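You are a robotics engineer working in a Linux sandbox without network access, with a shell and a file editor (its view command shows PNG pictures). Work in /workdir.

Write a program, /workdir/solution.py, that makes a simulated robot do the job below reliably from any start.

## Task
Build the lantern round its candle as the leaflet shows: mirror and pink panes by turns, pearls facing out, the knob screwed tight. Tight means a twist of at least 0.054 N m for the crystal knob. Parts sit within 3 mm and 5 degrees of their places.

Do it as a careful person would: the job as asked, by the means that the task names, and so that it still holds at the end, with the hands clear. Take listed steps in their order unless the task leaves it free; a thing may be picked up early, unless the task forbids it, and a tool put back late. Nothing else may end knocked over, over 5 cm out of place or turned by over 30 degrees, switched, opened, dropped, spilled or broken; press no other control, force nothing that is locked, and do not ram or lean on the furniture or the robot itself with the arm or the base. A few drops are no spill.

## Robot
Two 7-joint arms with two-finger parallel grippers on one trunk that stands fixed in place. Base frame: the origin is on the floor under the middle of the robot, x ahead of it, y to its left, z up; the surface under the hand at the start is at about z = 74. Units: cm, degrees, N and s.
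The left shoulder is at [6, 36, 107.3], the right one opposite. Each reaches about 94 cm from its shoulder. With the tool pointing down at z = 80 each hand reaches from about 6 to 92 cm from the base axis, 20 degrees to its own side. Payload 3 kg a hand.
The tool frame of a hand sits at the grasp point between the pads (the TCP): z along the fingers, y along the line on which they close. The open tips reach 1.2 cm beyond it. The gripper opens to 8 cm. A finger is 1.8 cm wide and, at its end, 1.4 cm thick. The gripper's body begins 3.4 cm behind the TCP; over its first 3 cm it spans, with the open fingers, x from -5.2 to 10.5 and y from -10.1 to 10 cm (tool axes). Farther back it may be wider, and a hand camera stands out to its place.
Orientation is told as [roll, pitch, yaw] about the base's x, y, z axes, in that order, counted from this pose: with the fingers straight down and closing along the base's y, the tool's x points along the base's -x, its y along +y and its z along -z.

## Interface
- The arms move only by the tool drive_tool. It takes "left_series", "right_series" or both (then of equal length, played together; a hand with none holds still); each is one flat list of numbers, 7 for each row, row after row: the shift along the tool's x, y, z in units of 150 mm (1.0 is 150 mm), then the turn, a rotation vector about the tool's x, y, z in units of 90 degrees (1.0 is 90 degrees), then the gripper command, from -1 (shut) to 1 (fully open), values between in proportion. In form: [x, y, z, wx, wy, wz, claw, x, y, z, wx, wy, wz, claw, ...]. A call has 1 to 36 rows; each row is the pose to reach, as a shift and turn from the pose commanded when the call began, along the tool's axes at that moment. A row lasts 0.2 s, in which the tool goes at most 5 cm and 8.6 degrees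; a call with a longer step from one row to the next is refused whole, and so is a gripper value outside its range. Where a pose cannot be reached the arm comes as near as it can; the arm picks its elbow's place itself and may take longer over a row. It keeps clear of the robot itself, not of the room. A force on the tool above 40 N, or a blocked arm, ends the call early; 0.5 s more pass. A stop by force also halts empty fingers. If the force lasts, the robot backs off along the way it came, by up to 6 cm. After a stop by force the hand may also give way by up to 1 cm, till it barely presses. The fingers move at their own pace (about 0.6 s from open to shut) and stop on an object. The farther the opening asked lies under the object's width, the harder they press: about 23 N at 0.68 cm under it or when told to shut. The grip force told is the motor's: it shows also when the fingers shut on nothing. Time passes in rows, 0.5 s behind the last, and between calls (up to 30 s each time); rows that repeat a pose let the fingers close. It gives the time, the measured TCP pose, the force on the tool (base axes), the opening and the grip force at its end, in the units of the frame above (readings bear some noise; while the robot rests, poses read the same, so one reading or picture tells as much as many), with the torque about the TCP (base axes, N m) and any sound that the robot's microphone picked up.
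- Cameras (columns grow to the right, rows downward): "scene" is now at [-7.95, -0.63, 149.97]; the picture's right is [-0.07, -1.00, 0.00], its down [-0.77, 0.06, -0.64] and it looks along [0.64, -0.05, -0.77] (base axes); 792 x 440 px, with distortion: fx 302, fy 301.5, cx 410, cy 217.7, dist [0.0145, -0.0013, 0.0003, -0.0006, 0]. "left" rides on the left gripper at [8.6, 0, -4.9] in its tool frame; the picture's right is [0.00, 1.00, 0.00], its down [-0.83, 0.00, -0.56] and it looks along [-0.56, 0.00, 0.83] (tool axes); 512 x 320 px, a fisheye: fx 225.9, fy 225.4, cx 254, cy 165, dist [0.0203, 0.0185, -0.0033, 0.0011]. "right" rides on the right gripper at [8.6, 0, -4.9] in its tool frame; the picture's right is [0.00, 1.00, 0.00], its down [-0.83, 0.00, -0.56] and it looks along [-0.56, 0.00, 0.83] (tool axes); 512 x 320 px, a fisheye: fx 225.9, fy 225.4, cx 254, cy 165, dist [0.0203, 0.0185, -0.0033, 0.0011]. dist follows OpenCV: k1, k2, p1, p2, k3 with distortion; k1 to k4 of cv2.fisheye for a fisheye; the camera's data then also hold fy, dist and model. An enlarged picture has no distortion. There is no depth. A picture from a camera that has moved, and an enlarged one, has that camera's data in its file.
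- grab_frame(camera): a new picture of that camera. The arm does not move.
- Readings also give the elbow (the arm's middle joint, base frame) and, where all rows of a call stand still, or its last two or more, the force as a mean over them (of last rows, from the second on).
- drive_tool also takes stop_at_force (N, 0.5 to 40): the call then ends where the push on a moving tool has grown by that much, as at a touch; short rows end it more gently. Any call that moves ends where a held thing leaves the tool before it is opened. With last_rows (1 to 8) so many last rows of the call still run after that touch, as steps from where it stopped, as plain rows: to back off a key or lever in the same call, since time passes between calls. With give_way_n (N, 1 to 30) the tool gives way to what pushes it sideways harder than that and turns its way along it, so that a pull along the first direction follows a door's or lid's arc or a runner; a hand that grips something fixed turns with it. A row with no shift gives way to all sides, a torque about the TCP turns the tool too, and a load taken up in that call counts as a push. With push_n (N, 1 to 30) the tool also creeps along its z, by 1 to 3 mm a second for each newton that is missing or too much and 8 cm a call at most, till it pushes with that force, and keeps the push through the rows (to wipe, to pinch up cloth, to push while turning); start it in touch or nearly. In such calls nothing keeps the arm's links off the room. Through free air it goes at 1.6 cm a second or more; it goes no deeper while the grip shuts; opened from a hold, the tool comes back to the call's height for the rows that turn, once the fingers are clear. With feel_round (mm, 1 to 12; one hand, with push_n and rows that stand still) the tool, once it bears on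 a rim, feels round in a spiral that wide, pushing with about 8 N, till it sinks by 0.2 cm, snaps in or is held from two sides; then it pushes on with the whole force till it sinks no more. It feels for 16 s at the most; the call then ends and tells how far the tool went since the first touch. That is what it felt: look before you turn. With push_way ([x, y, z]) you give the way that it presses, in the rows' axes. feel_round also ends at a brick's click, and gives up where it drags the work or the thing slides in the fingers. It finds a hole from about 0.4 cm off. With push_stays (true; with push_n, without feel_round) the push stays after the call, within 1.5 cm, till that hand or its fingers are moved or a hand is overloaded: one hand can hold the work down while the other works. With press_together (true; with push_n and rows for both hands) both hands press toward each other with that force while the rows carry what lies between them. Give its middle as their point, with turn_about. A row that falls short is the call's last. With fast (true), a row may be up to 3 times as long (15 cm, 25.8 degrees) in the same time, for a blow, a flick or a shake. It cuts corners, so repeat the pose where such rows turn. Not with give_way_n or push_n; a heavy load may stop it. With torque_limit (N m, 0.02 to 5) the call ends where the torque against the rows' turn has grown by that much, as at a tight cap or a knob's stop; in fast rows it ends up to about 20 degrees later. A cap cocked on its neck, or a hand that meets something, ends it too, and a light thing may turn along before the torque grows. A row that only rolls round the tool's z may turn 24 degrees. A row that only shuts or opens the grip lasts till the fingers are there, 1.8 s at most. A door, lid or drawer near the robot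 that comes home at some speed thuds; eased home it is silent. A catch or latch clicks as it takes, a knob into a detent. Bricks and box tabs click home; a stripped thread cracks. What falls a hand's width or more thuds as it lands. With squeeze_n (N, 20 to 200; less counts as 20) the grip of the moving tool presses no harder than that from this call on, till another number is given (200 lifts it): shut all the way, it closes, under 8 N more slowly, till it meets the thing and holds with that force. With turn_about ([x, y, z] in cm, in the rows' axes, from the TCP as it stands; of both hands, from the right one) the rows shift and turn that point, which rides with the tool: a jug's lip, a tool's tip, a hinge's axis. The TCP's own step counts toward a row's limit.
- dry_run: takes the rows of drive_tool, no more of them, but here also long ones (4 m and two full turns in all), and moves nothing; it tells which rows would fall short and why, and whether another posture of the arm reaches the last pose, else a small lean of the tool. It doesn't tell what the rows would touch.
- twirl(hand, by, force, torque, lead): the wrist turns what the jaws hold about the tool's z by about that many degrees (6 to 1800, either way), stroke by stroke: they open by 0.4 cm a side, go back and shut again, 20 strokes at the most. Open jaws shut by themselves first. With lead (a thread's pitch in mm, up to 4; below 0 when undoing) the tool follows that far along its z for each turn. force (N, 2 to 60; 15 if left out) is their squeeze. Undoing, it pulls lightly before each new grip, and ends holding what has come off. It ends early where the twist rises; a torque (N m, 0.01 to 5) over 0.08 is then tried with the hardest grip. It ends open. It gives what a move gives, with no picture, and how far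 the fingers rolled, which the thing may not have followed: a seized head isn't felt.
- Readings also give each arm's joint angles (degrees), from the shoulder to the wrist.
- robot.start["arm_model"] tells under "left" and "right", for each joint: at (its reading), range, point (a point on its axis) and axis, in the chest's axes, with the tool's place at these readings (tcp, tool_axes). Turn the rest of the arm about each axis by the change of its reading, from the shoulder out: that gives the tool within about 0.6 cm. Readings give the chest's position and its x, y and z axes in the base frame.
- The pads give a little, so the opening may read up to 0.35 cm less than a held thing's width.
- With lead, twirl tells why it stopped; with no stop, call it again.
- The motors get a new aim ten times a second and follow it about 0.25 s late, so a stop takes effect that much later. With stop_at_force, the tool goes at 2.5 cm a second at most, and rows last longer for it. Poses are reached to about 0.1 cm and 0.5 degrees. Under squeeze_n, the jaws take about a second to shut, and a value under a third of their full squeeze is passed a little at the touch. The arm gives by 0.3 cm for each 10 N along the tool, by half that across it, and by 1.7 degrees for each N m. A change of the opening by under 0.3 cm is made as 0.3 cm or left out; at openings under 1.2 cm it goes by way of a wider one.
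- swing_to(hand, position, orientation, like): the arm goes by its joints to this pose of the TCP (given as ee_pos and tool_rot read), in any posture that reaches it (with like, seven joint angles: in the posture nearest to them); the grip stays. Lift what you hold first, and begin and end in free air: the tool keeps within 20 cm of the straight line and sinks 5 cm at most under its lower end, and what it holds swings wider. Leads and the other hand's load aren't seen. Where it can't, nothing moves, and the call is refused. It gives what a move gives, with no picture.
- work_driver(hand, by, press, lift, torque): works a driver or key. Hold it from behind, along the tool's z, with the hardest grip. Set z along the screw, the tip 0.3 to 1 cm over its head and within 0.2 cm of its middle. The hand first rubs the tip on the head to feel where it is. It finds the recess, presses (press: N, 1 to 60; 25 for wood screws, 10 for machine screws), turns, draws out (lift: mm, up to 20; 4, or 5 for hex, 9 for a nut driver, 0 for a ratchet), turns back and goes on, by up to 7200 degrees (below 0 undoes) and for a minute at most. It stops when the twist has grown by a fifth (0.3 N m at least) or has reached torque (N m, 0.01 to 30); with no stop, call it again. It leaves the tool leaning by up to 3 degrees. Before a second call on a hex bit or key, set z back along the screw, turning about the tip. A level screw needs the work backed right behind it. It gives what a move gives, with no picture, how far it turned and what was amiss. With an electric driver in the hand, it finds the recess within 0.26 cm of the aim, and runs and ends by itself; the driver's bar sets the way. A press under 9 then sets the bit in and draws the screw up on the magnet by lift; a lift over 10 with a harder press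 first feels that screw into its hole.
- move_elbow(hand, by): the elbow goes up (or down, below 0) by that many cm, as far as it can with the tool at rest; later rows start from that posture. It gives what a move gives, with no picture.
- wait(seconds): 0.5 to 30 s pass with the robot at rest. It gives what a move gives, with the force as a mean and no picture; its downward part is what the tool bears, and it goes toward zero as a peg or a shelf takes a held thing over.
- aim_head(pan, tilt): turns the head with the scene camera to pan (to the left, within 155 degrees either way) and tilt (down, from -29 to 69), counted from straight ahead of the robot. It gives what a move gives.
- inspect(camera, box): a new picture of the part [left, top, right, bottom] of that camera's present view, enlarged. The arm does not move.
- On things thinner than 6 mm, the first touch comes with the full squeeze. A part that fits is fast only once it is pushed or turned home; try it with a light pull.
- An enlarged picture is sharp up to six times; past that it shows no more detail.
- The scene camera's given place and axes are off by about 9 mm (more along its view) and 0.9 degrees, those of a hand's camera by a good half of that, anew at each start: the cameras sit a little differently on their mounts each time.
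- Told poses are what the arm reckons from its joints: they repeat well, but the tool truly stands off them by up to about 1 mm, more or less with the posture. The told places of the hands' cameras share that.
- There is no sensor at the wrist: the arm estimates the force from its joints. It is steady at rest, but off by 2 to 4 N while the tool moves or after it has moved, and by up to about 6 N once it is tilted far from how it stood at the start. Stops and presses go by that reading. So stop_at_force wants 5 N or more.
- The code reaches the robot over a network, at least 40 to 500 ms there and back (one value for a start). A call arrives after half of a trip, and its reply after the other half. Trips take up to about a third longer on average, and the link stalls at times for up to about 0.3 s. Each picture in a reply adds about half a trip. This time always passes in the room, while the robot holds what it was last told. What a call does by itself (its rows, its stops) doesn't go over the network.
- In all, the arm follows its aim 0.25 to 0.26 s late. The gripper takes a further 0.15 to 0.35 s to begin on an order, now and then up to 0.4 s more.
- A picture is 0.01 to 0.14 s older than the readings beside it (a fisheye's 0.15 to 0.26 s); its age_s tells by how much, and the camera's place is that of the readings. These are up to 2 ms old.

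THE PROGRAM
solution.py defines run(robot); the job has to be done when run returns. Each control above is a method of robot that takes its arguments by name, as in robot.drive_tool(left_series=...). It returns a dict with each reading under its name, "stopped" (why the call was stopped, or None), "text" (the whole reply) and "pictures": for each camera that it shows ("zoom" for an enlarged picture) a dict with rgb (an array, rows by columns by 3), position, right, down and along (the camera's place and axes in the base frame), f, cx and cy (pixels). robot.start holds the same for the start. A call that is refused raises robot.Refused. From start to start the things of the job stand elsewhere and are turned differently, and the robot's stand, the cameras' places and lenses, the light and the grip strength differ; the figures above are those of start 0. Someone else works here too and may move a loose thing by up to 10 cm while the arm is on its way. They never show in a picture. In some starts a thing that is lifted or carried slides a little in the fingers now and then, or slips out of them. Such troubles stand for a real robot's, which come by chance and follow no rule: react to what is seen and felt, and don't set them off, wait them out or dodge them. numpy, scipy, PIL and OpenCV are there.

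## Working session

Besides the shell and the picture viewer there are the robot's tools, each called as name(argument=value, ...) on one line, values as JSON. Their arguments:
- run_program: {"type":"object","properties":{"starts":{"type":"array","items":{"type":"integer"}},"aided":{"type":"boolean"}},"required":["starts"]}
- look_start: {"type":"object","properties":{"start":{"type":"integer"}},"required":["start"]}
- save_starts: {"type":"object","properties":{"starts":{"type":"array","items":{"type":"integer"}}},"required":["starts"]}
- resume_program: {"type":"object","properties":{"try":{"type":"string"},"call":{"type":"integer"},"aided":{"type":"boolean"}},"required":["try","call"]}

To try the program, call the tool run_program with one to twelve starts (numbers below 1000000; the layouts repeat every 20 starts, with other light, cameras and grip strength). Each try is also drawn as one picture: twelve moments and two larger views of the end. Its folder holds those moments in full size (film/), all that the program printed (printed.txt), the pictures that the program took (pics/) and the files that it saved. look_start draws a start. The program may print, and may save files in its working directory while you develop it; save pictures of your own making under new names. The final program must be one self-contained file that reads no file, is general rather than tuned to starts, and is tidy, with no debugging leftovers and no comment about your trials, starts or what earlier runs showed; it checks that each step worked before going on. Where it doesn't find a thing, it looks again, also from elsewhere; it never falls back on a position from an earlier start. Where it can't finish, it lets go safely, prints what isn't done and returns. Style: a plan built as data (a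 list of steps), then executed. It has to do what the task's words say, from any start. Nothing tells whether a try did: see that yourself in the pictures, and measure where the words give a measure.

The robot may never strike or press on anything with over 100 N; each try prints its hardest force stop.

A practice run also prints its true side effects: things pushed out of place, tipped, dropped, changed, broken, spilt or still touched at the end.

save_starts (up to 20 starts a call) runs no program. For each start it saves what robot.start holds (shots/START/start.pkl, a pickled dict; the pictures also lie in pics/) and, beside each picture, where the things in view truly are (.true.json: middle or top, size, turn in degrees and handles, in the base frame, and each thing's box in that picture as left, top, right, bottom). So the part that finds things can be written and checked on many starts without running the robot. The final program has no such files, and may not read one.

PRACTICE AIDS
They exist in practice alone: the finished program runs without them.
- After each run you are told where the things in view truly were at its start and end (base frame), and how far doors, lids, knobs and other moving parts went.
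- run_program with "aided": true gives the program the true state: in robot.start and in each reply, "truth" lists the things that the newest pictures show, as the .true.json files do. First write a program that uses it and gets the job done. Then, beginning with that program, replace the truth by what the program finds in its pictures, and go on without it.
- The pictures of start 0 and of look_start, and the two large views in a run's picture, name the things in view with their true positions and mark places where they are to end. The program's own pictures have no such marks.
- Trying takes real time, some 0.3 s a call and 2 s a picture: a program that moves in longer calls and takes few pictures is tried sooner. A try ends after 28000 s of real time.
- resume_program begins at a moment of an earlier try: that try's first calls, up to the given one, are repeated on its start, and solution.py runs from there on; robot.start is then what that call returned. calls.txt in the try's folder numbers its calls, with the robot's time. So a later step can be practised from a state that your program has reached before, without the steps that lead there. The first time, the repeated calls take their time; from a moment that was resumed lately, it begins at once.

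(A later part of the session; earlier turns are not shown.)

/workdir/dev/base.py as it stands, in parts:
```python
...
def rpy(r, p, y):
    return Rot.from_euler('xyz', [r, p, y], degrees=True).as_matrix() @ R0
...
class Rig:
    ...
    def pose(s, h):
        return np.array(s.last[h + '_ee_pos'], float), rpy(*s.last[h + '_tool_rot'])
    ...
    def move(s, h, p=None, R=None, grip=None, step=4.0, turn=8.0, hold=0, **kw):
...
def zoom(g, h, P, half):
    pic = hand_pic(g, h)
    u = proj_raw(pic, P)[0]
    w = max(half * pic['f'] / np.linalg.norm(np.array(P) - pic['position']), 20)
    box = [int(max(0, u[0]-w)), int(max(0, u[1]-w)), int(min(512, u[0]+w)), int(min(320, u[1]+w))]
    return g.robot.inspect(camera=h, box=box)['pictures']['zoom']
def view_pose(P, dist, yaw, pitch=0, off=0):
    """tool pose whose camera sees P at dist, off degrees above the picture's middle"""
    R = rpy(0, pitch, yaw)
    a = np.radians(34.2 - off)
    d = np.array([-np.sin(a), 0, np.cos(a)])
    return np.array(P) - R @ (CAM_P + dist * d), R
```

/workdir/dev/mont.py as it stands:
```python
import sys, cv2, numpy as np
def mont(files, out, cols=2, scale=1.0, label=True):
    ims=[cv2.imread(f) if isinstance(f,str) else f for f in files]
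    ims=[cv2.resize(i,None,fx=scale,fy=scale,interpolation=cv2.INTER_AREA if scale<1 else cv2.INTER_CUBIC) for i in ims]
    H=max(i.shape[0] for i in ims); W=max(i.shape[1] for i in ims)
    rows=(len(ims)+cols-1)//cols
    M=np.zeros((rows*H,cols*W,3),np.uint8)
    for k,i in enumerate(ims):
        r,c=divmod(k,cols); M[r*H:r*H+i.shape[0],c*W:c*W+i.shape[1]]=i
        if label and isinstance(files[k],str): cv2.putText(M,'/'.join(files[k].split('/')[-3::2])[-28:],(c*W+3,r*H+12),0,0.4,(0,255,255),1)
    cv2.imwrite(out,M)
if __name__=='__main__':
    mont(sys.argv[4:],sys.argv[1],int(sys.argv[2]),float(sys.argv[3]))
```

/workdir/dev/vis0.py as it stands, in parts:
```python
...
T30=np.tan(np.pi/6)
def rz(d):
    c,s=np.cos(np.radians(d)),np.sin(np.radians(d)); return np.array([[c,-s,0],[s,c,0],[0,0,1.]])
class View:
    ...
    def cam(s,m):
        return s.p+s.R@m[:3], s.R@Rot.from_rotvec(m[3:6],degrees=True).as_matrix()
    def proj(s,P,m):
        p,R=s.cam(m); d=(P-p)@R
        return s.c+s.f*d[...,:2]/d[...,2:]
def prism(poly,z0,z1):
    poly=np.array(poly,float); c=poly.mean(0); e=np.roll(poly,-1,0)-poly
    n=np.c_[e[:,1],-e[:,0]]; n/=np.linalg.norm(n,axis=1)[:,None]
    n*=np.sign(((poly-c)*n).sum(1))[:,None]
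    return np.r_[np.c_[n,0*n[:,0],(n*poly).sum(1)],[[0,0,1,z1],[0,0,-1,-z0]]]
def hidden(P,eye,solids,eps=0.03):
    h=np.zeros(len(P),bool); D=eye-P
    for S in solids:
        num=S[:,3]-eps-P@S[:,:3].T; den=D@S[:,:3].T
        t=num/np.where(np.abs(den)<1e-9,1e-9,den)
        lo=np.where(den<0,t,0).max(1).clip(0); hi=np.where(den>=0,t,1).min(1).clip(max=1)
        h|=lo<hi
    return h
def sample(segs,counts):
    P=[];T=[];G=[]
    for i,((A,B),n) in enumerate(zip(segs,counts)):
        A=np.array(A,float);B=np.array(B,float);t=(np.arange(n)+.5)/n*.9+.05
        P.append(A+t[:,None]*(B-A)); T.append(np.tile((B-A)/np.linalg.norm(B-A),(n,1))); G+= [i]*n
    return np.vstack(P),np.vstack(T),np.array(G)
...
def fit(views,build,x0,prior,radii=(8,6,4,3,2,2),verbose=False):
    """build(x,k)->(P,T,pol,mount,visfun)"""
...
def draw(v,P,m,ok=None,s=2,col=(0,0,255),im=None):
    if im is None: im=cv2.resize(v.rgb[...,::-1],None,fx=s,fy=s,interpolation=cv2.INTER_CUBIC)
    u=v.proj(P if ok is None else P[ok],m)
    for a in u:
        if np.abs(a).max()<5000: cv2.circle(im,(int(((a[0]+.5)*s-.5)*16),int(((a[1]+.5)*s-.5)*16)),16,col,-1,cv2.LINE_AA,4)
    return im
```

View /workdir/m.png

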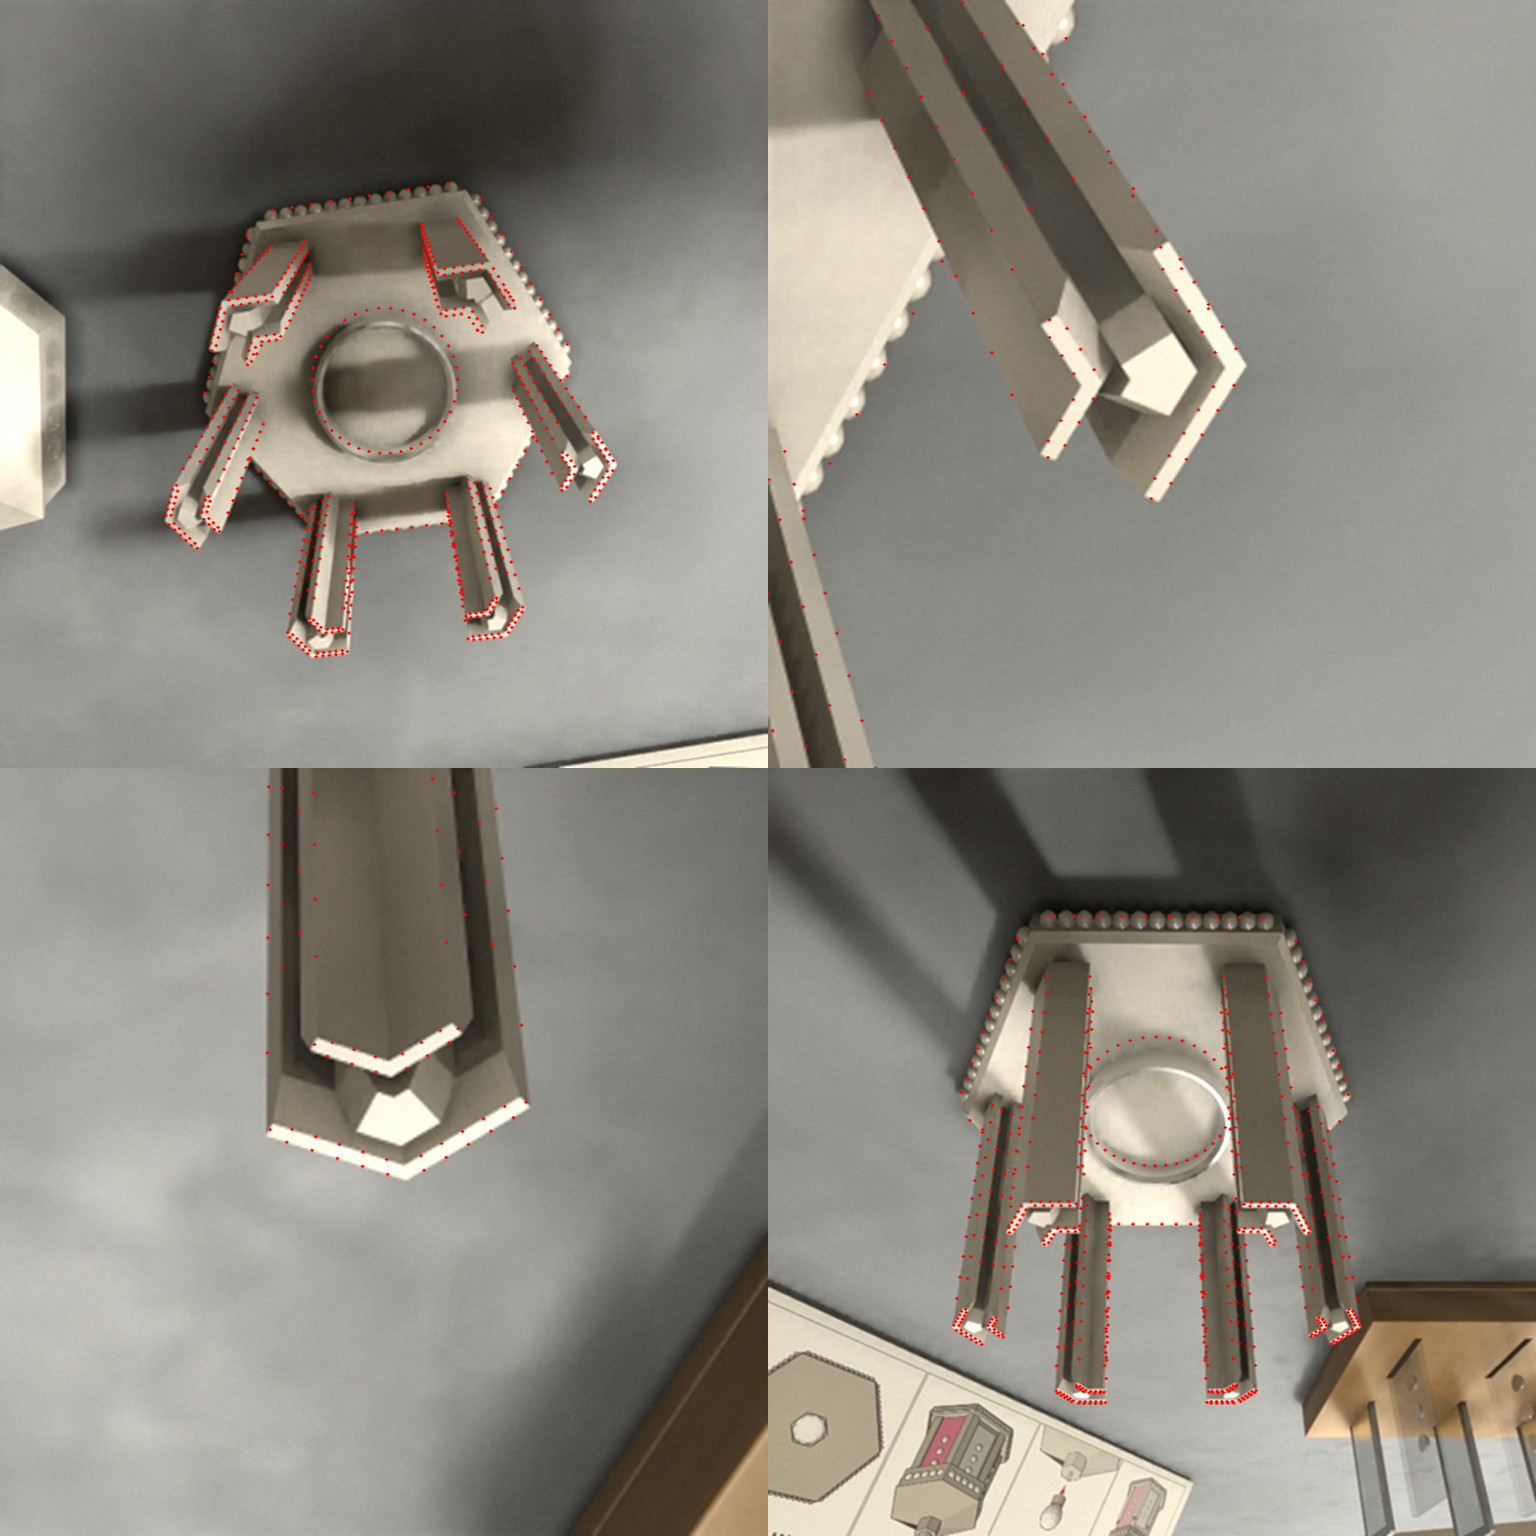

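```bash
cd /workdir && cat > dev/e3.py <<'EOF'
import pickle
def run(robot):
    g = Rig(robot)
    T = {o['name']: o for o in robot.start['truth']}
    out = []
    def shot(h, P, half, tag):
        z = zoom(g, h, P, half); out.append(dict(z, tag=tag, hand=h, tool=g.pose(h), opening=g.last[h+'_opening']))
    def fingers(h):
        for grip in (1, 0, -1):
            g.move(h, grip=grip, hold=6)
            p, R = g.pose(h)
            shot(h, p, {1: 6.5, 0: 4, -1: 2.5}[grip], 'fingers')
        g.move(h, grip=1, hold=4)
    g.move('left', [45, 45, 108])
    F = np.array(T['lantern frame']['centre'])
    g.move('right', [45, -20, 100], rpy(0, 0, 90)); 
    g.move('right', [35, -5, 95], rpy(0, 0, 0)); fingers('right')
    for yaw, pitch, dp in [(0,0,[0,0,0]),(0,0,[-10,0,0]),(0,0,[0,10,0]),(0,0,[0,-10,0]),(0,0,[-5,0,14]),(0,0,[3,0,-3]),(90,0,[0,0,0]),(90,0,[0,-9,0]),(150,0,[0,0,0]),(60,0,[0,0,0]),(-80,0,[0,0,0]),(-80,0,[0,9,0])]:
        p, R = view_pose(F + [0, 0, 3], 20, yaw, pitch, 10); p = p + dp
        r = g.move('right', p, R, hold=2); print(r['right_ee_pos'], r['right_tool_rot'], r['right_joint angles'])
        shot('right', F + [0, 0, 2], 7.5, 'frame')
    C = np.array(T['lantern roof']['centre'])
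    g.move('right', C + [0, 0, 20], rpy(0, 0, 0))
    for yaw, pitch, dp in [(0,0,[0,0,0]),(0,0,[-10,0,-3]),(90,0,[0,-9,-2]),(-80,0,[0,9,-2])]:
        p, R = view_pose(C, 20, yaw, pitch, 10); p = p + dp
        if yaw == -80: g.move('right', C + [0, 0, 20], rpy(0, 0, 0))
        r = g.move('right', p, R, hold=2)
        shot('right', C, 7.5, 'roof'); shot('right', C + [0, 0, 3], 2.5, 'boss')
        if dp[0] == 0: shot('right', T['pillar candle']['centre'], 6, 'candle')
    # grippers look at each other
    g.move('right', [50, -18, 100], rpy(0, 0, 90))
    g.move('left', [50, 25, 103], rpy(0, 0, 0))
    g.move('left', [50, 12, 100], rpy(0, -45, -90), hold=2)
    shot('left', [50, -18, 106], 16, 'gripper')
    g.move('right', [50, -18, 100], rpy(0, 0, 0), hold=2)
    shot('left', [50, -18, 106], 16, 'gripper'); shot('left', [50, -18, 101], 5, 'gripper')
    g.move('right', [50, -18, 100], rpy(0, 0, -90), hold=2)
    shot('left', [50, -18, 101], 8, 'gripper')
    g.move('right', [45, -45, 108], rpy(0, 0, 0))
    g.move('left', [50, 25, 103], rpy(0, 0, 0))
    for yaw, pitch, dp in [(0,0,[0,0,0]),(0,0,[-10,0,0]),(0,0,[0,10,0]),(80,0,[0,0,0]),(-10,0,[-5,0,14]),(-100,0,[0,0,0]),(-100,0,[0,9,0])]:
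        p, R = view_pose(F + [0, 0, 3], 20, yaw, pitch, 10); p = p + dp
        r = g.move('left', p, R, hold=2); print(r['left_ee_pos'], r['left_tool_rot'], r['left_joint angles'])
        shot('left', F + [0, 0, 2], 7.5, 'frame')
    S = np.array(T['pane stand']['centre']) + [0, 0, 5]
    for yaw, pitch, dp in [(-90,0,[0,0,0]),(-22,0,[-10,3,-4]),(-22,0,[0,0,0]),(50,0,[0,0,0])]:
        p, R = view_pose(S, 22, yaw, pitch, 10); p = p + dp
        r = g.move('left', p, R, hold=2)
        shot('left', S, 10, 'stand')
    g.move('left', [35, 35, 95], rpy(0, 0, 0)); fingers('left')
    pickle.dump(out, open('e3.pkl', 'wb'))
EOF
cat dev/base.py dev/e3.py > solution.py
```

```text
(no output)
```

run_program(starts=[1], aided=true)

```text
start 1: the program ran to its end; ended at 143 s after 92 calls; force stops 0; side effects: none; picture: runs/005_start1/film.png
truly, at the start (base frame, cm): lantern frame middle [61.2, -2.5, 79.0], turned 3.0 degrees; pillar candle middle [50.3, -23.0, 79.3], turned -91.0 degrees; mirror pane middle [60.1, 21.5, 79.9], turned -95.0 degrees; pink pane middle [59.4, 13.5, 79.9], turned -95.0 degrees; mirror pane middle [54.1, 22.0, 79.9], turned -95.0 degrees; pink pane middle [53.4, 14.0, 79.9], turned -95.0 degrees; mirror pane middle [48.1, 22.5, 79.9], turned -95.0 degrees; pink pane middle [47.4, 14.5, 79.9], turned -95.0 degrees; lantern roof middle [61.2, -20.6, 78.8], turned -96.0 degrees; crystal knob middle [48.8, -32.4, 76.2], turned -64.0 degrees; pane stand middle [53.9, 18.0, 75.3], turned -95.0 degrees; lantern leaflet middle [90.6, 22.3, 87.3], turned -90.0 degrees; roof stand middle [57.8, -27.1, 74.9], turned -91.0 degrees
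truly, at the end (base frame, cm): lantern frame middle [61.2, -2.5, 79.0], turned 3.0 degrees; pillar candle middle [50.3, -23.0, 79.3], turned -91.0 degrees; mirror pane middle [60.1, 21.5, 79.9], turned -95.0 degrees; pink pane middle [59.4, 13.5, 79.9], turned -95.0 degrees; mirror pane middle [54.1, 22.0, 79.9], turned -95.0 degrees; pink pane middle [53.4, 14.0, 79.9], turned -95.0 degrees; mirror pane middle [48.1, 22.5, 79.9], turned -95.0 degrees; pink pane middle [47.4, 14.5, 79.9], turned -95.0 degrees; lantern roof middle [61.2, -20.6, 78.8], turned -96.0 degrees; crystal knob middle [48.8, -32.4, 76.2], turned -64.0 degrees; pane stand middle [53.9, 18.0, 75.3], turned -95.0 degrees; roof stand middle [57.8, -27.1, 74.9], turned -91.0 degrees
[61.63, -2.58, 95.31] [0.0, 0.0, 0.1] [17.9, 25.0, 14.7, 102.9, -7.8, 53.0, 35.8]
[51.57, -2.46, 95.37] [0.2, 0.1, -0.4] [19.4, 11.9, 17.3, 122.3, -4.7, 46.4, 40.0]
[61.6, 7.56, 95.33] [-0.1, -0.1, 0.2] [25.8, 35.3, 15.5, 86.5, -10.5, 59.6, 43.8]
[61.6, -12.5, 95.35] [-0.1, -0.1, 0.2] [10.7, 17.6, 12.9, 113.9, -5.3, 49.0, 26.4]
[56.59, -2.55, 109.34] [0.0, 0.2, -0.1] [17.1, 9.8, 17.5, 103.1, -3.1, 67.7, 35.6]
[64.71, -2.48, 92.34] [0.2, -0.3, -0.1] [17.8, 31.8, 13.8, 96.9, -9.1, 52.1, 35.3]
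[61.23, -2.07, 95.4] [0.0, 0.1, 90.0] [5.1, 27.4, 29.9, 102.6, -16.5, 54.5, -48.1]
[61.16, -11.1, 95.33] [0.0, 0.1, 90.0] [-3.4, 19.9, 29.4, 113.2, -12.8, 50.0, -57.1]
[60.9, -2.29, 95.36] [0.0, -0.1, 149.8] [-3.9, 29.7, 40.1, 103.3, -22.6, 55.3, -104.1]
[61.31, -2.15, 95.36] [0.3, 0.0, 60.2] [9.5, 26.4, 24.6, 102.6, -13.0, 53.9, -20.7]
[61.33, -2.94, 95.32] [0.4, 0.1, -79.8] [28.8, 23.4, 2.3, 104.5, -1.2, 51.7, 111.5]
[61.25, 6.17, 95.27] [-0.2, -0.3, -80.3] [34.6, 32.5, 3.4, 89.7, -2.3, 58.1, 119.1]
[61.44, -2.62, 95.42] [-0.3, 0.1, -0.1] [22.0, 29.5, 15.0, 95.7, -8.5, 55.8, 39.8]
[51.66, -2.37, 95.35] [0.0, -0.1, -0.1] [23.5, 16.7, 17.3, 115.6, -6.7, 48.5, 44.5]
[61.6, 7.47, 95.36] [0.0, -0.1, -0.1] [15.3, 20.9, 12.9, 108.9, -5.9, 50.7, 30.9]
[61.2, -2.16, 95.32] [0.1, -0.1, 80.1] [32.8, 28.1, 2.1, 96.9, -1.3, 55.2, 115.6]
[56.62, -2.51, 109.35] [-0.2, -0.3, -10.0] [23.8, 14.8, 15.1, 96.3, -4.1, 69.1, 29.8]
[61.05, -2.86, 95.34] [-0.2, 0.1, -100.1] [14.8, 30.9, 24.0, 95.6, -14.5, 56.8, -56.3]
[61.18, 6.14, 95.38] [-0.2, 0.1, -100.0] [6.6, 22.7, 23.8, 107.9, -11.4, 51.9, -64.2]
```

```bash
cd /workdir; python3 -c "
import pickle,sys,glob;sys.path.insert(0,'dev')
from mont import mont
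o=pickle.load(open(glob.glob('runs/005*/e3.pkl')[0],'rb'))
print([(i,z['tag'],round(z['f']),z['opening']) for i,z in enumerate(o)])
mont([z['rgb'][...,::-1].copy() for z in o if z['tag'] in ('fingers','gripper')][:9],'m.png',3,1)
"
```

```text
[(0, 'fingers', 280, 8.0), (1, 'fingers', 506, 3.99), (2, 'fingers', 826, 0.0), (3, 'frame', 612, 7.98), (4, 'frame', 826, 7.98), (5, 'frame', 549, 7.98), (6, 'frame', 553, 7.98), (7, 'frame', 1127, 7.98), (8, 'frame', 449, 7.98), (9, 'frame', 617, 7.98), (10, 'frame', 804, 7.98), (11, 'frame', 617, 7.98), (12, 'frame', 617, 7.98), (13, 'frame', 616, 7.98), (14, 'frame', 809, 7.98), (15, 'roof', 584, 7.98), (16, 'boss', 1706, 7.98), (17, 'candle', 603, 7.98), (18, 'roof', 696, 7.98), (19, 'boss', 1906, 7.98), (20, 'roof', 712, 7.98), (21, 'boss', 1910, 7.98), (22, 'candle', 753, 7.98), (23, 'roof', 704, 7.98), (24, 'boss', 1910, 7.98), (25, 'candle', 776, 7.98), (26, 'gripper', 519, 8.0), (27, 'gripper', 519, 8.0), (28, 'gripper', 1894, 8.0), (29, 'gripper', 1144, 8.0), (30, 'frame', 623, 8.0), (31, 'frame', 820, 8.0), (32, 'frame', 551, 8.0), (33, 'frame', 617, 8.0), (34, 'frame', 1117, 8.0), (35, 'frame', 617, 8.0), (36, 'frame', 809, 8.0), (37, 'stand', 451, 8.0), (38, 'stand', 521, 8.0), (39, 'stand', 457, 8.0), (40, 'stand', 458, 8.0), (41, 'fingers', 280, 8.0), (42, 'fingers', 506, 3.99), (43, 'fingers', 826, 0.0)]
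```

View /workdir/m.png

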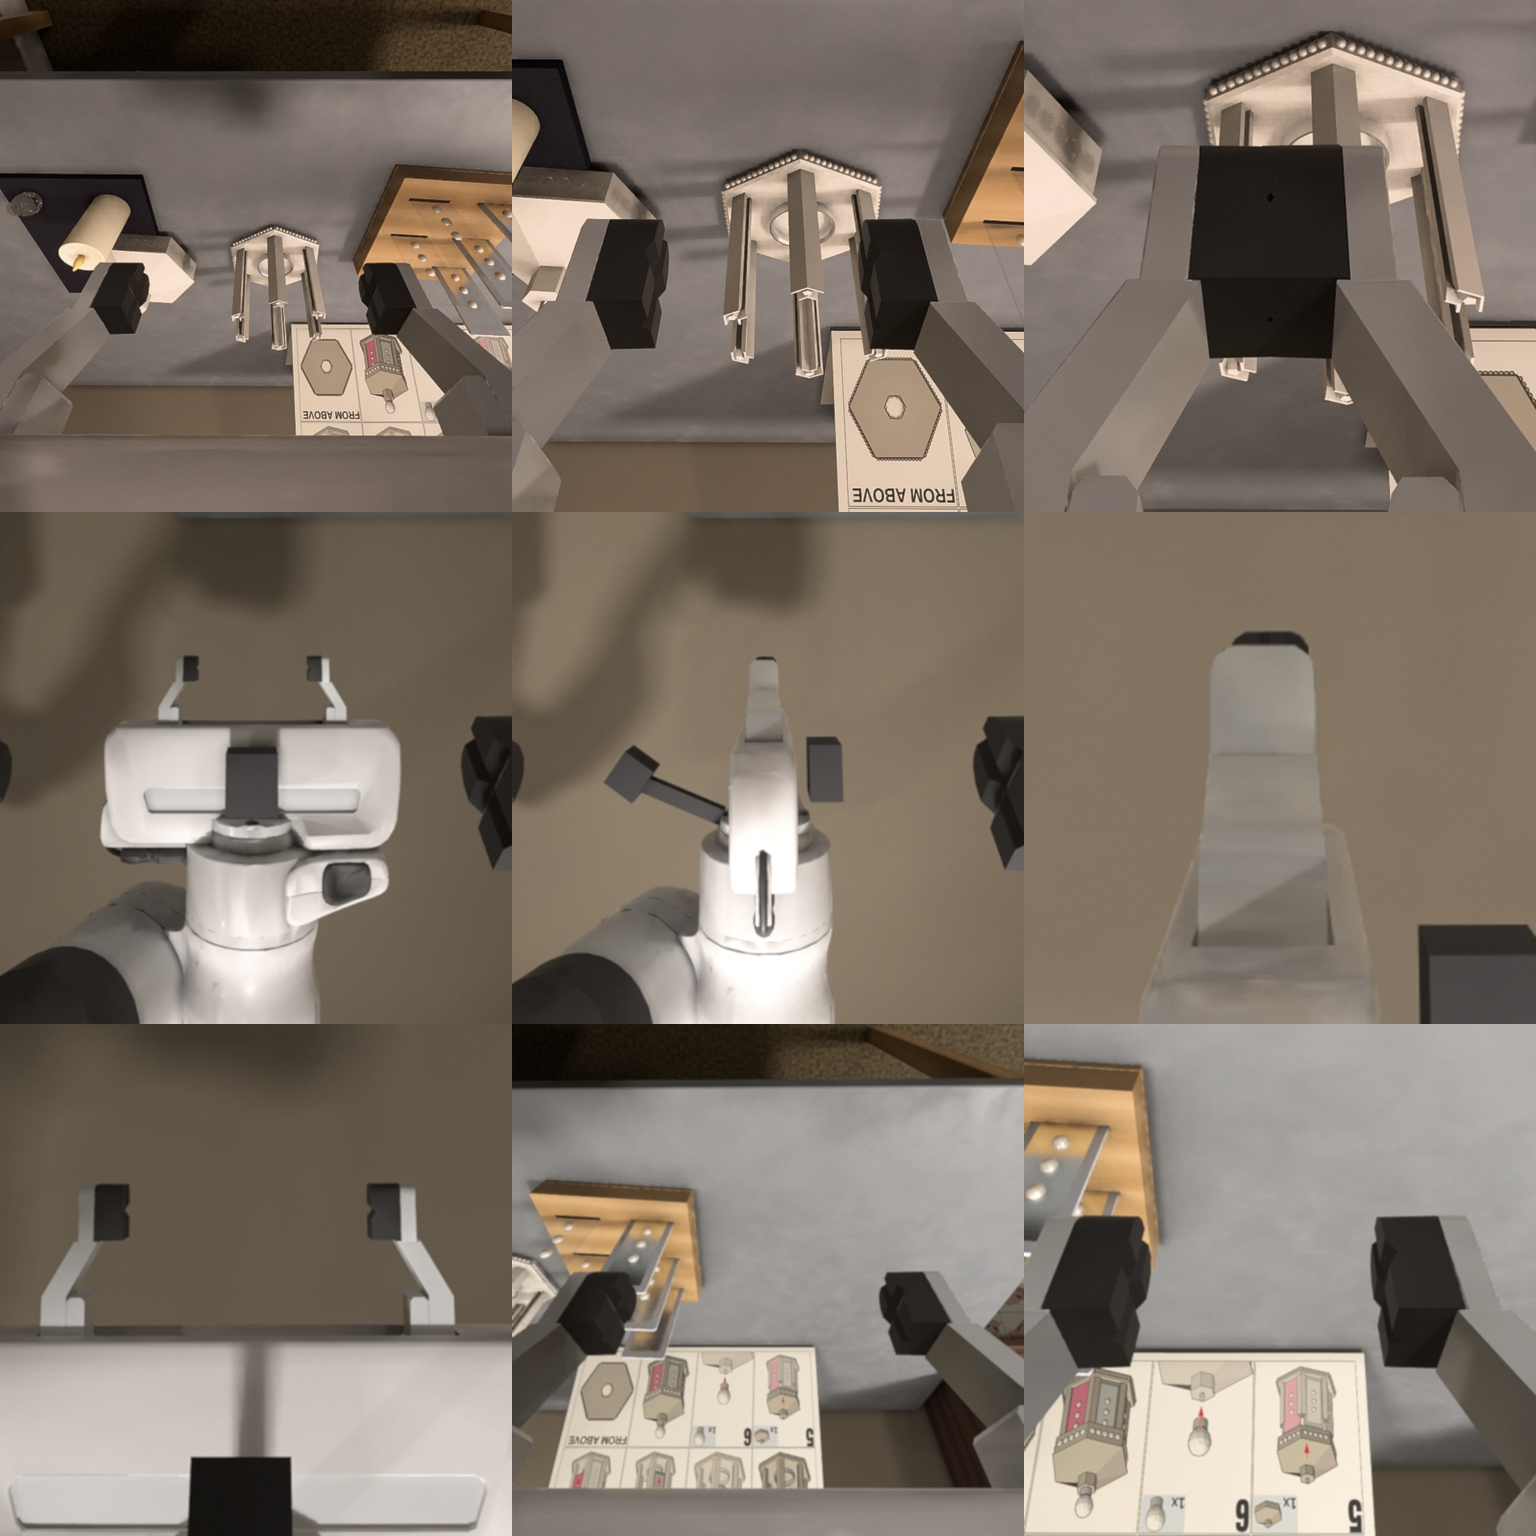

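```bash
cd /workdir && cat > dev/m_frame2.py <<'EOF'
import sys,pickle;sys.path.insert(0,'/workdir/dev')
from vis0 import *; from mont import mont
np.set_printoptions(precision=3,suppress=True,linewidth=150)
o=pickle.load(open('/workdir/runs/005_start1/e3.pkl','rb'))
names='a1 a2 a3 a4 h top ab zb g2 g3 ro zr ri'.split()
g0=[4.2,4.33,5.06,5.19,1.85,10,5.75,1.0,4.51,4.88,2.62,1.7,2.4]
import functools
@functools.lru_cache(100)
def model(g):
    a1,a2,a3,a4,h,top,ab,zb,g2,g3,ro,zr,ri=g; zc=9.4
    segs=[];cn=[];pol=[];sol=[]
    for s in range(6):
        R=rz(30+60*s)
        def add(A,B,n,p=0): segs.append((R@A,R@B)); cn.append(n); pol.append(p)
        for e in (1,-1):
            for a,p in ((a1,1),(a2,-1),(a3,1),(a4,-1)): add([a,e*h,top],[a,e*a*T30,top],3 if a<4.5 else 5,p*e)
            for a in (a1,a4): add([a,e*h,zb+.3],[a,e*h,top-.2],10)
            for a in (g2,g3): add([a,e*h,zb+.3],[a,e*h,zc-.3],8)
            add([a1,e*h,top],[a2,e*h,top],1,-e);add([a3,e*h,top],[a4,e*h,top],1,-e)
            add([a4,e*h,zb],[a4,e*a4*T30,zb],3); add([a1,e*h,zb],[a1,e*a1*T30,zb],2)
            sol.append(prism([(R@[a,e*t,0])[:2] for a,t in ((a1,h),(a4,h),(a4,a4*T30),(a1,a1*T30))],zb,top))
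        add([a4,a4*T30,zb+.3],[a4,a4*T30,top-.2],10)
        add([ab,-ab*T30,zb],[ab,ab*T30,zb],10)
    P,T,G=sample(segs,cn); pol=np.array(pol)[G]
    t=np.linspace(0,2*np.pi,40,endpoint=False)
    for r in (ro,ri):
        P=np.r_[P,np.c_[r*np.cos(t),r*np.sin(t),zr+0*t]]; T=np.r_[T,np.c_[-np.sin(t),np.cos(t),0*t]]; pol=np.r_[pol,0*t]
    return P,T,pol,sol
ids=[i for i,z in enumerate(o) if z['tag']=='frame']; V=[View(o[i]) for i in ids]; N=len(ids)
def build(x,k):
    P,T,pol,sol=model(tuple(x[16:29])); d=x[29+6*k:35+6*k]; R=Rot.from_rotvec(d[3:],degrees=True).as_matrix()@rz(x[15]); t=x[12:15]+d[:3]
    t=t+[0,0,10]-R@[0,0,10]
    return P@R.T+t,T@R.T,pol,x[:6] if o[ids[k]]['hand']=='right' else x[6:12],lambda eye:~hidden(P,R.T@(eye-t),sol)
if __name__=='__main__':
    x0=np.r_[np.zeros(12),61.2,-2.5,74,3,g0,np.zeros(6*N)]
    x,sd,q=fit(V,build,x0,np.r_[[.5]*12,.1,.1,.1,1,np.zeros(13+6*N)],(16,16,14,12,10,8,6,4,3,2),True)
    print(x[:16])
    x,sd,q=fit(V,build,x,np.r_[[.5]*12,.1,.1,.1,1,np.full(13,.1),np.zeros(6*N)],(4,3,3,2,2),True)
    print(x[:16]);print(dict(zip(names,x[16:29].round(3).tolist())))
    x,sd,q=fit(V,build,x,np.r_[[.5]*12,.1,.1,.1,1,np.full(13,.1),np.tile([.01]*3+[.02]*3,N)],(3,3,2,2),True)
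    print(x[:16],sd[:16]);print(dict(zip(names,x[16:29].round(3).tolist())))
    print(np.c_[x[29:].reshape(-1,6),np.array(q)])
    pickle.dump(x,open('/workdir/dev/x_s1.pkl','wb'))
    ims=[]
    for k in (1,4):
        P,T,pol,m,vis=build(x,k); ims.append(draw(V[k],P,m,vis(V[k].cam(m)[0]),1.5))
    mont(ims,'/workdir/m.png',2)
EOF
time python3 dev/m_frame2.py
```

```text
16 11248 4.309
16 11467 4.155
14 11395 3.648
12 11260 3.196
10 11071 2.67
8 10709 1.987
6 10232 1.569
4 9418 1.13
3 8791 0.916
2 7673 0.691
[ 0.14  -0.376 -0.681 -0.192 -0.129 -0.121  0.321  0.258  0.734 -0.092 -0.044  0.14  61.175 -2.464 74.043  3.183]
4 9576 0.986
3 8946 0.771
3 9012 0.776
2 7804 0.582
2 7803 0.568
[ 0.138 -0.468 -0.621 -0.132 -0.112 -0.169  0.336  0.167  0.891 -0.125 -0.025  0.047 61.178 -2.462 73.934  3.231]
{'a1': 4.23, 'a2': 4.351, 'a3': 5.105, 'a4': 5.23, 'h': 1.869, 'top': 9.923, 'ab': 5.84, 'zb': 1.082, 'g2': 4.547, 'g3': 4.916, 'ro': 2.567, 'zr': 1.586, 'ri': 2.463}
3 9190 0.668
3 9295 0.525
2 8411 0.379
2 8515 0.376
[ 0.167 -0.48  -0.698 -0.002 -0.21   0.021  0.382  0.191  0.917 -0.074 -0.104  0.136 61.182 -2.466 73.86   3.012] [0.007 0.061 0.09  0.014 0.016 0.021 0.008 0.061 0.09  0.018 0.019 0.023 0.003 0.003 0.095 0.025]
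{'a1': 4.284, 'a2': 4.412, 'a3': 5.155, 'a4': 5.294, 'h': 1.892, 'top': 9.912, 'ab': 5.936, 'zb': 1.045, 'g2': 4.602, 'g3': 4.98, 'ro': 2.526, 'zr': 1.551, 'ri': 2.509}
[[ 0.014  0.008  0.005 -0.011  0.002  0.     0.2    0.59 ]
 [-0.004 -0.011 -0.001 -0.     0.003  0.013  0.22   0.58 ]
 [ 0.004  0.009  0.025  0.01  -0.021  0.006  0.2    0.54 ]
 [ 0.002 -0.017  0.018 -0.012 -0.013  0.008  0.22   0.56 ]
 [ 0.01  -0.002 -0.01  -0.003 -0.002 -0.002  0.25   0.56 ]
 [-0.022  0.025  0.003 -0.    -0.021  0.02   0.3    0.59 ]
 [-0.014  0.025  0.003  0.001 -0.006 -0.013  0.35   0.59 ]
 [ 0.021 -0.014 -0.025 -0.015 -0.033  0.017  0.29   0.58 ]
 [-0.005  0.006 -0.007 -0.025 -0.005 -0.006  0.32   0.58 ]
 [ 0.003  0.019 -0.003 -0.013 -0.008  0.003  0.23   0.58 ]
 [-0.012  0.005 -0.015  0.003 -0.02   0.006  0.3    0.6  ]
 [-0.003  0.032  0.007  0.018 -0.04  -0.025  0.37   0.57 ]
 [-0.016  0.011 -0.009  0.006  0.011 -0.009  0.48   0.37 ]
 [-0.014  0.003  0.039  0.007 -0.    -0.019  0.77   0.38 ]
 [ 0.015 -0.051 -0.01  -0.029 -0.011  0.024  0.97   0.28 ]
 [ 0.014  0.004  0.028 -0.015 -0.017 -0.006  0.72   0.43 ]
 [-0.038  0.002 -0.017  0.012 -0.009  0.036  0.64   0.43 ]
 [ 0.022 -0.056 -0.031 -0.023 -0.003  0.008  0.75   0.31 ]
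 [ 0.024  0.001 -0.001 -0.001 -0.013 -0.062  0.76   0.38 ]]
real	0m3.821s
user	0m4.952s
sys	0m0.188s
```

View /workdir/m.png

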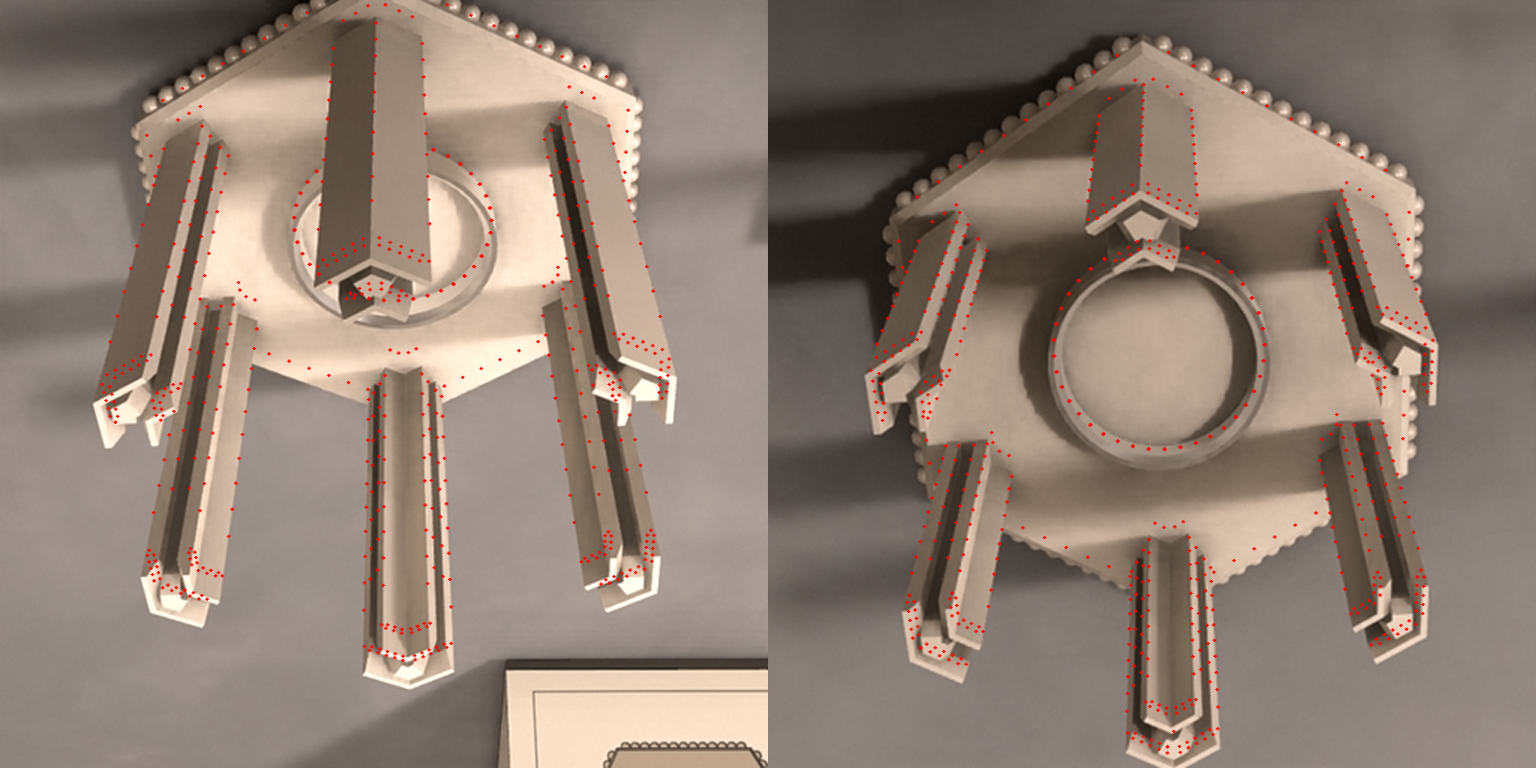

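```bash
cd /workdir && cat >> dev/vis0.py <<'EOF'
BINS=12
def edge_maps(v,spread):
    key=int(spread)
    if not hasattr(v,'maps'):
        gx=cv2.Sobel(v.img,cv2.CV_32F,1,0)/8; gy=cv2.Sobel(v.img,cv2.CV_32F,0,1)/8
        k=(gx*gx+gy*gy).argmax(2)[...,None]; gx=np.take_along_axis(gx,k,2)[...,0]; gy=np.take_along_axis(gy,k,2)[...,0]
        mag=np.hypot(gx,gy); ang=np.arctan2(gy,gx); floor=2.5*np.median(mag)+.3
        s=np.clip((mag-floor)/(mag+2*floor),0,1)
        v.maps={0:np.array([s*np.cos(ang-b*np.pi/BINS)**16 for b in range(BINS)],np.float32)}
    if key not in v.maps:
        K=cv2.getStructuringElement(cv2.MORPH_ELLIPSE,(2*key+1,2*key+1))
        v.maps[key]=np.array([cv2.dilate(m,K) for m in v.maps[0]])
    M=v.maps[key]
    return M-.6*M.mean(0)
def search(v,m,P,T,centre,half,cell,yaws):
    """best (score,x,y,yaw) of a model that stands upright at height centre[2]"""
    reach=int(np.ceil(np.hypot(P[:,0],P[:,1]).max()/cell))+1; n=int(half/cell)
    t=np.arange(-n-reach,n+reach+1)*cell; X,Y=np.meshgrid(centre[0]+t,centre[1]+t,indexing='ij')
    M=edge_maps(v,max(1,round(.55*cell*v.f/np.linalg.norm(centre-v.p)))); H,W=M.shape[1:]
    lv={}; mp={}
    def layer(z,b):
        if z not in lv:
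            Q=np.dstack([X,Y,np.full_like(X,centre[2]+z)]); u=v.proj(Q,m)
            ok=(u[...,0]>=0)&(u[...,0]<W-1)&(u[...,1]>=0)&(u[...,1]<H-1)
            lv[z]=(np.where(ok,u[...,1]+.5,0).astype(int),np.where(ok,u[...,0]+.5,0).astype(int),ok,[v.proj(Q+.01*e,m)-u for e in np.eye(3)])
        if (z,b) not in mp:
            r,c,ok,J=lv[z]; d=J[2] if b<0 else J[0]*np.cos(b*np.pi/24)+J[1]*np.sin(b*np.pi/24)
            k=np.round(np.arctan2(d[...,0],-d[...,1])/np.pi*BINS).astype(int)%BINS
            mp[z,b]=M[k,r,c]*ok
        return mp[z,b]
    S=np.zeros((len(yaws),2*n+1,2*n+1),np.float32)
    for s,yaw in zip(S,yaws):
        ij=np.round((P@rz(yaw).T)[:,:2]/cell).astype(int)+reach
        b=np.where(np.abs(T[:,2])>.9,-1,np.round((np.arctan2(T[:,1],T[:,0])+np.radians(yaw))/np.pi*24).astype(int)%24)
        for (i,j),z,k in zip(ij,P[:,2].round(2),b): s+=layer(z,k)[i:i+2*n+1,j:j+2*n+1]
    k,i,j=np.unravel_index(S.argmax(),S.shape)
    return S.max()/len(P),centre[0]+(i-n)*cell,centre[1]+(j-n)*cell,yaws[k]
EOF
cat > dev/m_frame3.py <<'EOF'
import sys,time;sys.path.insert(0,'/workdir/dev')
from m_frame2 import *
P,T,pol,sol=model(tuple(g0))
sel=np.where((P[:,2]>9.99))[0][::2]; sel=np.r_[sel,np.where((np.abs(T[:,2])>.9))[0][np.arange(0,len(np.where((np.abs(T[:,2])>.9))[0]))%1==0]]
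Ps,Ts=P[sel],T[sel]; keep=(Ps[:,2]>9.99)|np.isin(Ps[:,2].round(2),np.unique(Ps[:,2].round(2))[[2,9,16]]); Ps,Ts=Ps[keep],Ts[keep]; print(len(Ps))
A={'left':[],'right':[]}
for k,v in enumerate(V):
    t0=time.time()
    rs=[search(v,np.zeros(6),Ps,Ts,np.array([61.2,-2.5,74+dz]),2.5,.15,np.arange(-30,30,2.))+(74+dz,) for dz in np.arange(-1.5,1.6,.5)]
    b=max(rs)
    def b1(x,k):
        R=rz(x[3]); return P@R.T+x[:3],T@R.T,pol,np.zeros(6),lambda eye:~hidden(P,R.T@(eye-x[:3]),sol)
    x,sd,q=fit([v],b1,[b[1],b[2],b[4],b[3]],[1,1,1,5],(6,5,4,3,2,2))
    print(k,np.round([r[0] for r in rs],2),np.round(b,2),x,q[0][1],round(time.time()-t0,2))
    A[o[ids[k]]['hand']].append(v.R.T@(np.array([61.2,-2.5,74])-x[:3]))
x0=np.r_[np.mean(A['right'],0),0,0,0,np.mean(A['left'],0),0,0,0,61.2,-2.5,74,3,g0,np.zeros(6*N)]
x,sd,q=fit(V,build,x0,np.r_[[.5]*12,.1,.1,.1,1,np.zeros(13+6*N)],(8,6,4,3,2),True)
print(x[:16])
x,sd,q=fit(V,build,x,np.r_[[.5]*12,.1,.1,.1,1,np.full(13,.1),np.zeros(6*N)],(4,3,3,2,2),True)
print(x[:16]);print(dict(zip(names,x[16:29].round(3).tolist())))
x,sd,q=fit(V,build,x,np.r_[[.5]*12,.1,.1,.1,1,np.full(13,.1),np.tile([.01]*3+[.02]*3,N)],(3,3,2,2),True)
print(x[:16],sd[:16]);print(dict(zip(names,x[16:29].round(3).tolist())))
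print(np.c_[x[29:].reshape(-1,6),np.array(q)])
pickle.dump(x,open('/workdir/dev/x_s1.pkl','wb'))
ims=[]
for k in (1,4):
    P,T,pol,m,vis=build(x,k); ims.append(draw(V[k],P,m,vis(V[k].cam(m)[0]),1.5))
mont(ims,'/workdir/m.png',2)
EOF
time python3 dev/m_frame3.py
```

```text
186
0 [0.25 0.29 0.31 0.38 0.44 0.31 0.25] [ 0.44 61.8  -2.65  4.   74.5 ] [61.803 -2.55  74.416  3.149] 0.82 0.44
1 [0.26 0.29 0.29 0.36 0.44 0.35 0.26] [ 0.44 61.5  -2.5   4.   74.5 ] [61.566 -2.548 74.465  3.156] 0.84 0.44
2 [0.18 0.22 0.28 0.38 0.43 0.3  0.25] [ 0.43 61.8  -2.35  4.   74.5 ] [61.809 -2.334 74.403  3.129] 0.76 0.44
3 [0.22 0.31 0.32 0.41 0.47 0.38 0.29] [ 0.47 61.8  -2.8   4.   74.5 ] [61.76  -2.785 74.451  3.166] 0.81 0.43
4 [0.26 0.27 0.3  0.37 0.41 0.4  0.33] [ 0.41 61.8  -2.5   2.   74.5 ] [61.705 -2.51  74.737  3.133] 0.8 0.41
5 [0.19 0.23 0.31 0.36 0.45 0.32 0.26] [ 0.45 61.8  -2.65  4.   74.5 ] [61.832 -2.546 74.35   3.189] 0.77 0.42
6 [0.24 0.28 0.31 0.4  0.44 0.34 0.26] [ 0.44 61.2  -1.9   2.   74.5 ] [61.253 -1.82  74.389  3.113] 0.8 0.45
7 [0.23 0.27 0.28 0.41 0.44 0.33 0.26] [ 0.44 61.35 -2.2   2.   74.5 ] [61.269 -2.04  74.384  3.18 ] 0.77 0.43
8 [0.24 0.27 0.28 0.38 0.41 0.31 0.26] [ 0.41 60.75 -2.05  4.   74.5 ] [60.683 -2.073 74.4    3.135] 0.8 0.46
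9 [0.28 0.28 0.29 0.4  0.44 0.32 0.27] [ 0.44 61.5  -2.05  2.   74.5 ] [61.563 -1.955 74.414  3.16 ] 0.84 0.43
10 [0.26 0.28 0.31 0.37 0.45 0.35 0.26] [ 0.45 61.2  -3.1   4.   74.5 ] [61.188 -3.081 74.437  3.175] 0.8 0.43
11 [0.21 0.25 0.25 0.33 0.4  0.3  0.25] [ 0.4 61.2 -2.8  4.  74.5] [61.21  -2.854 74.446  3.064] 0.72 0.42
12 [0.21 0.23 0.28 0.26 0.34 0.42 0.29] [ 0.42 60.15 -2.8   4.   75.  ] [60.139 -2.787 74.931  3.057] 0.75 0.4
13 [0.22 0.25 0.28 0.27 0.4  0.44 0.31] [ 0.44 59.85 -2.8   4.   75.  ] [59.952 -2.763 74.876  3.091] 0.8 0.42
14 [0.16 0.21 0.23 0.26 0.33 0.38 0.28] [ 0.38 60.15 -2.65  4.   75.  ] [60.184 -2.593 74.915  3.088] 0.74 0.43
15 [0.21 0.23 0.25 0.25 0.36 0.41 0.28] [ 0.41 61.35 -3.55  4.   75.  ] [61.388 -3.49  74.899  3.068] 0.75 0.45
16 [0.25 0.26 0.26 0.28 0.33 0.4  0.4 ] [ 0.4  59.85 -2.65  4.   75.5 ] [59.956 -2.597 75.246  3.096] 0.71 0.43
17 [0.24 0.24 0.27 0.27 0.32 0.38 0.29] [ 0.38 61.05 -1.3   4.   75.  ] [60.997 -1.323 74.932  3.104] 0.76 0.45
18 [0.18 0.21 0.23 0.25 0.33 0.36 0.27] [ 0.36 61.05 -1.15  2.   75.  ] [61.009 -1.148 74.904  3.076] 0.76 0.46
8 12303 1.31
6 12230 1.09
4 11638 0.903
3 10794 0.759
2 9574 0.615
[ 0.136 -0.952  0.156 -0.225 -0.153  0.092  0.374  0.033  1.504 -0.528 -0.064  0.183 61.176 -2.447 73.746  2.922]
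4 11417 0.629
3 12032 0.443
3 12111 0.444
2 11717 0.418
2 11701 0.416
[ 0.137 -0.975  0.046  0.105 -0.12  -0.002  0.397  0.043  1.393 -0.137 -0.096  0.126 61.177 -2.447 73.498  3.031]
{'a1': 4.295, 'a2': 4.43, 'a3': 5.169, 'a4': 5.308, 'h': 1.896, 'top': 9.96, 'ab': 6.012, 'zb': 0.974, 'g2': 4.616, 'g3': 4.99, 'ro': 2.647, 'zr': 1.518, 'ri': 2.404}
3 12092 0.206
3 12130 0.207
2 11780 0.188
2 11760 0.186
[ 0.174 -0.99   0.024  0.041 -0.197  0.03   0.388  0.038  1.388 -0.169 -0.052  0.064 61.179 -2.439 73.514  3.01 ] [0.006 0.061 0.09  0.009 0.015 0.02  0.007 0.061 0.09  0.011 0.016 0.021 0.003 0.003 0.095 0.024]
{'a1': 4.295, 'a2': 4.433, 'a3': 5.172, 'a4': 5.31, 'h': 1.897, 'top': 9.956, 'ab': 6.012, 'zb': 0.966, 'g2': 4.617, 'g3': 4.99, 'ro': 2.64, 'zr': 1.55, 'ri': 2.39}
[[ 0.01  -0.007 -0.    -0.003 -0.035 -0.     0.14   0.88 ]
 [ 0.009 -0.024  0.031  0.011 -0.004  0.017  0.15   0.87 ]
 [-0.005 -0.025  0.005  0.002 -0.029 -0.002  0.11   0.82 ]
 [-0.004 -0.013 -0.002 -0.003 -0.022  0.014  0.13   0.88 ]
 [ 0.014 -0.013  0.004  0.    -0.011 -0.006  0.15   0.86 ]
 [-0.028  0.016  0.    -0.007 -0.026  0.008  0.16   0.84 ]
 [-0.028  0.003 -0.023 -0.043 -0.03  -0.016  0.16   0.86 ]
 [ 0.009 -0.016 -0.035 -0.044 -0.038  0.024  0.22   0.85 ]
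 [-0.016 -0.027 -0.016 -0.049 -0.055 -0.004  0.18   0.87 ]
 [-0.011  0.004 -0.    -0.03  -0.029  0.007  0.15   0.91 ]
 [ 0.004 -0.015  0.019  0.001 -0.048  0.013  0.19   0.84 ]
 [ 0.003 -0.005  0.016  0.005 -0.069 -0.024  0.23   0.8  ]
 [-0.011  0.013  0.003 -0.022 -0.005 -0.015  0.23   0.81 ]
 [ 0.016  0.025 -0.012 -0.008  0.005  0.006  0.24   0.83 ]
 [ 0.021 -0.007 -0.002 -0.01  -0.016 -0.007  0.21   0.81 ]
 [ 0.02   0.024 -0.015 -0.04   0.004 -0.018  0.28   0.84 ]
 [ 0.008  0.004  0.02  -0.016 -0.01   0.01   0.24   0.77 ]
 [-0.004  0.042  0.005 -0.001 -0.023  0.004  0.24   0.84 ]
 [-0.006  0.02   0.003 -0.013 -0.025 -0.012  0.21   0.81 ]]
real	0m11.333s
user	0m11.973s
sys	0m0.624s
```

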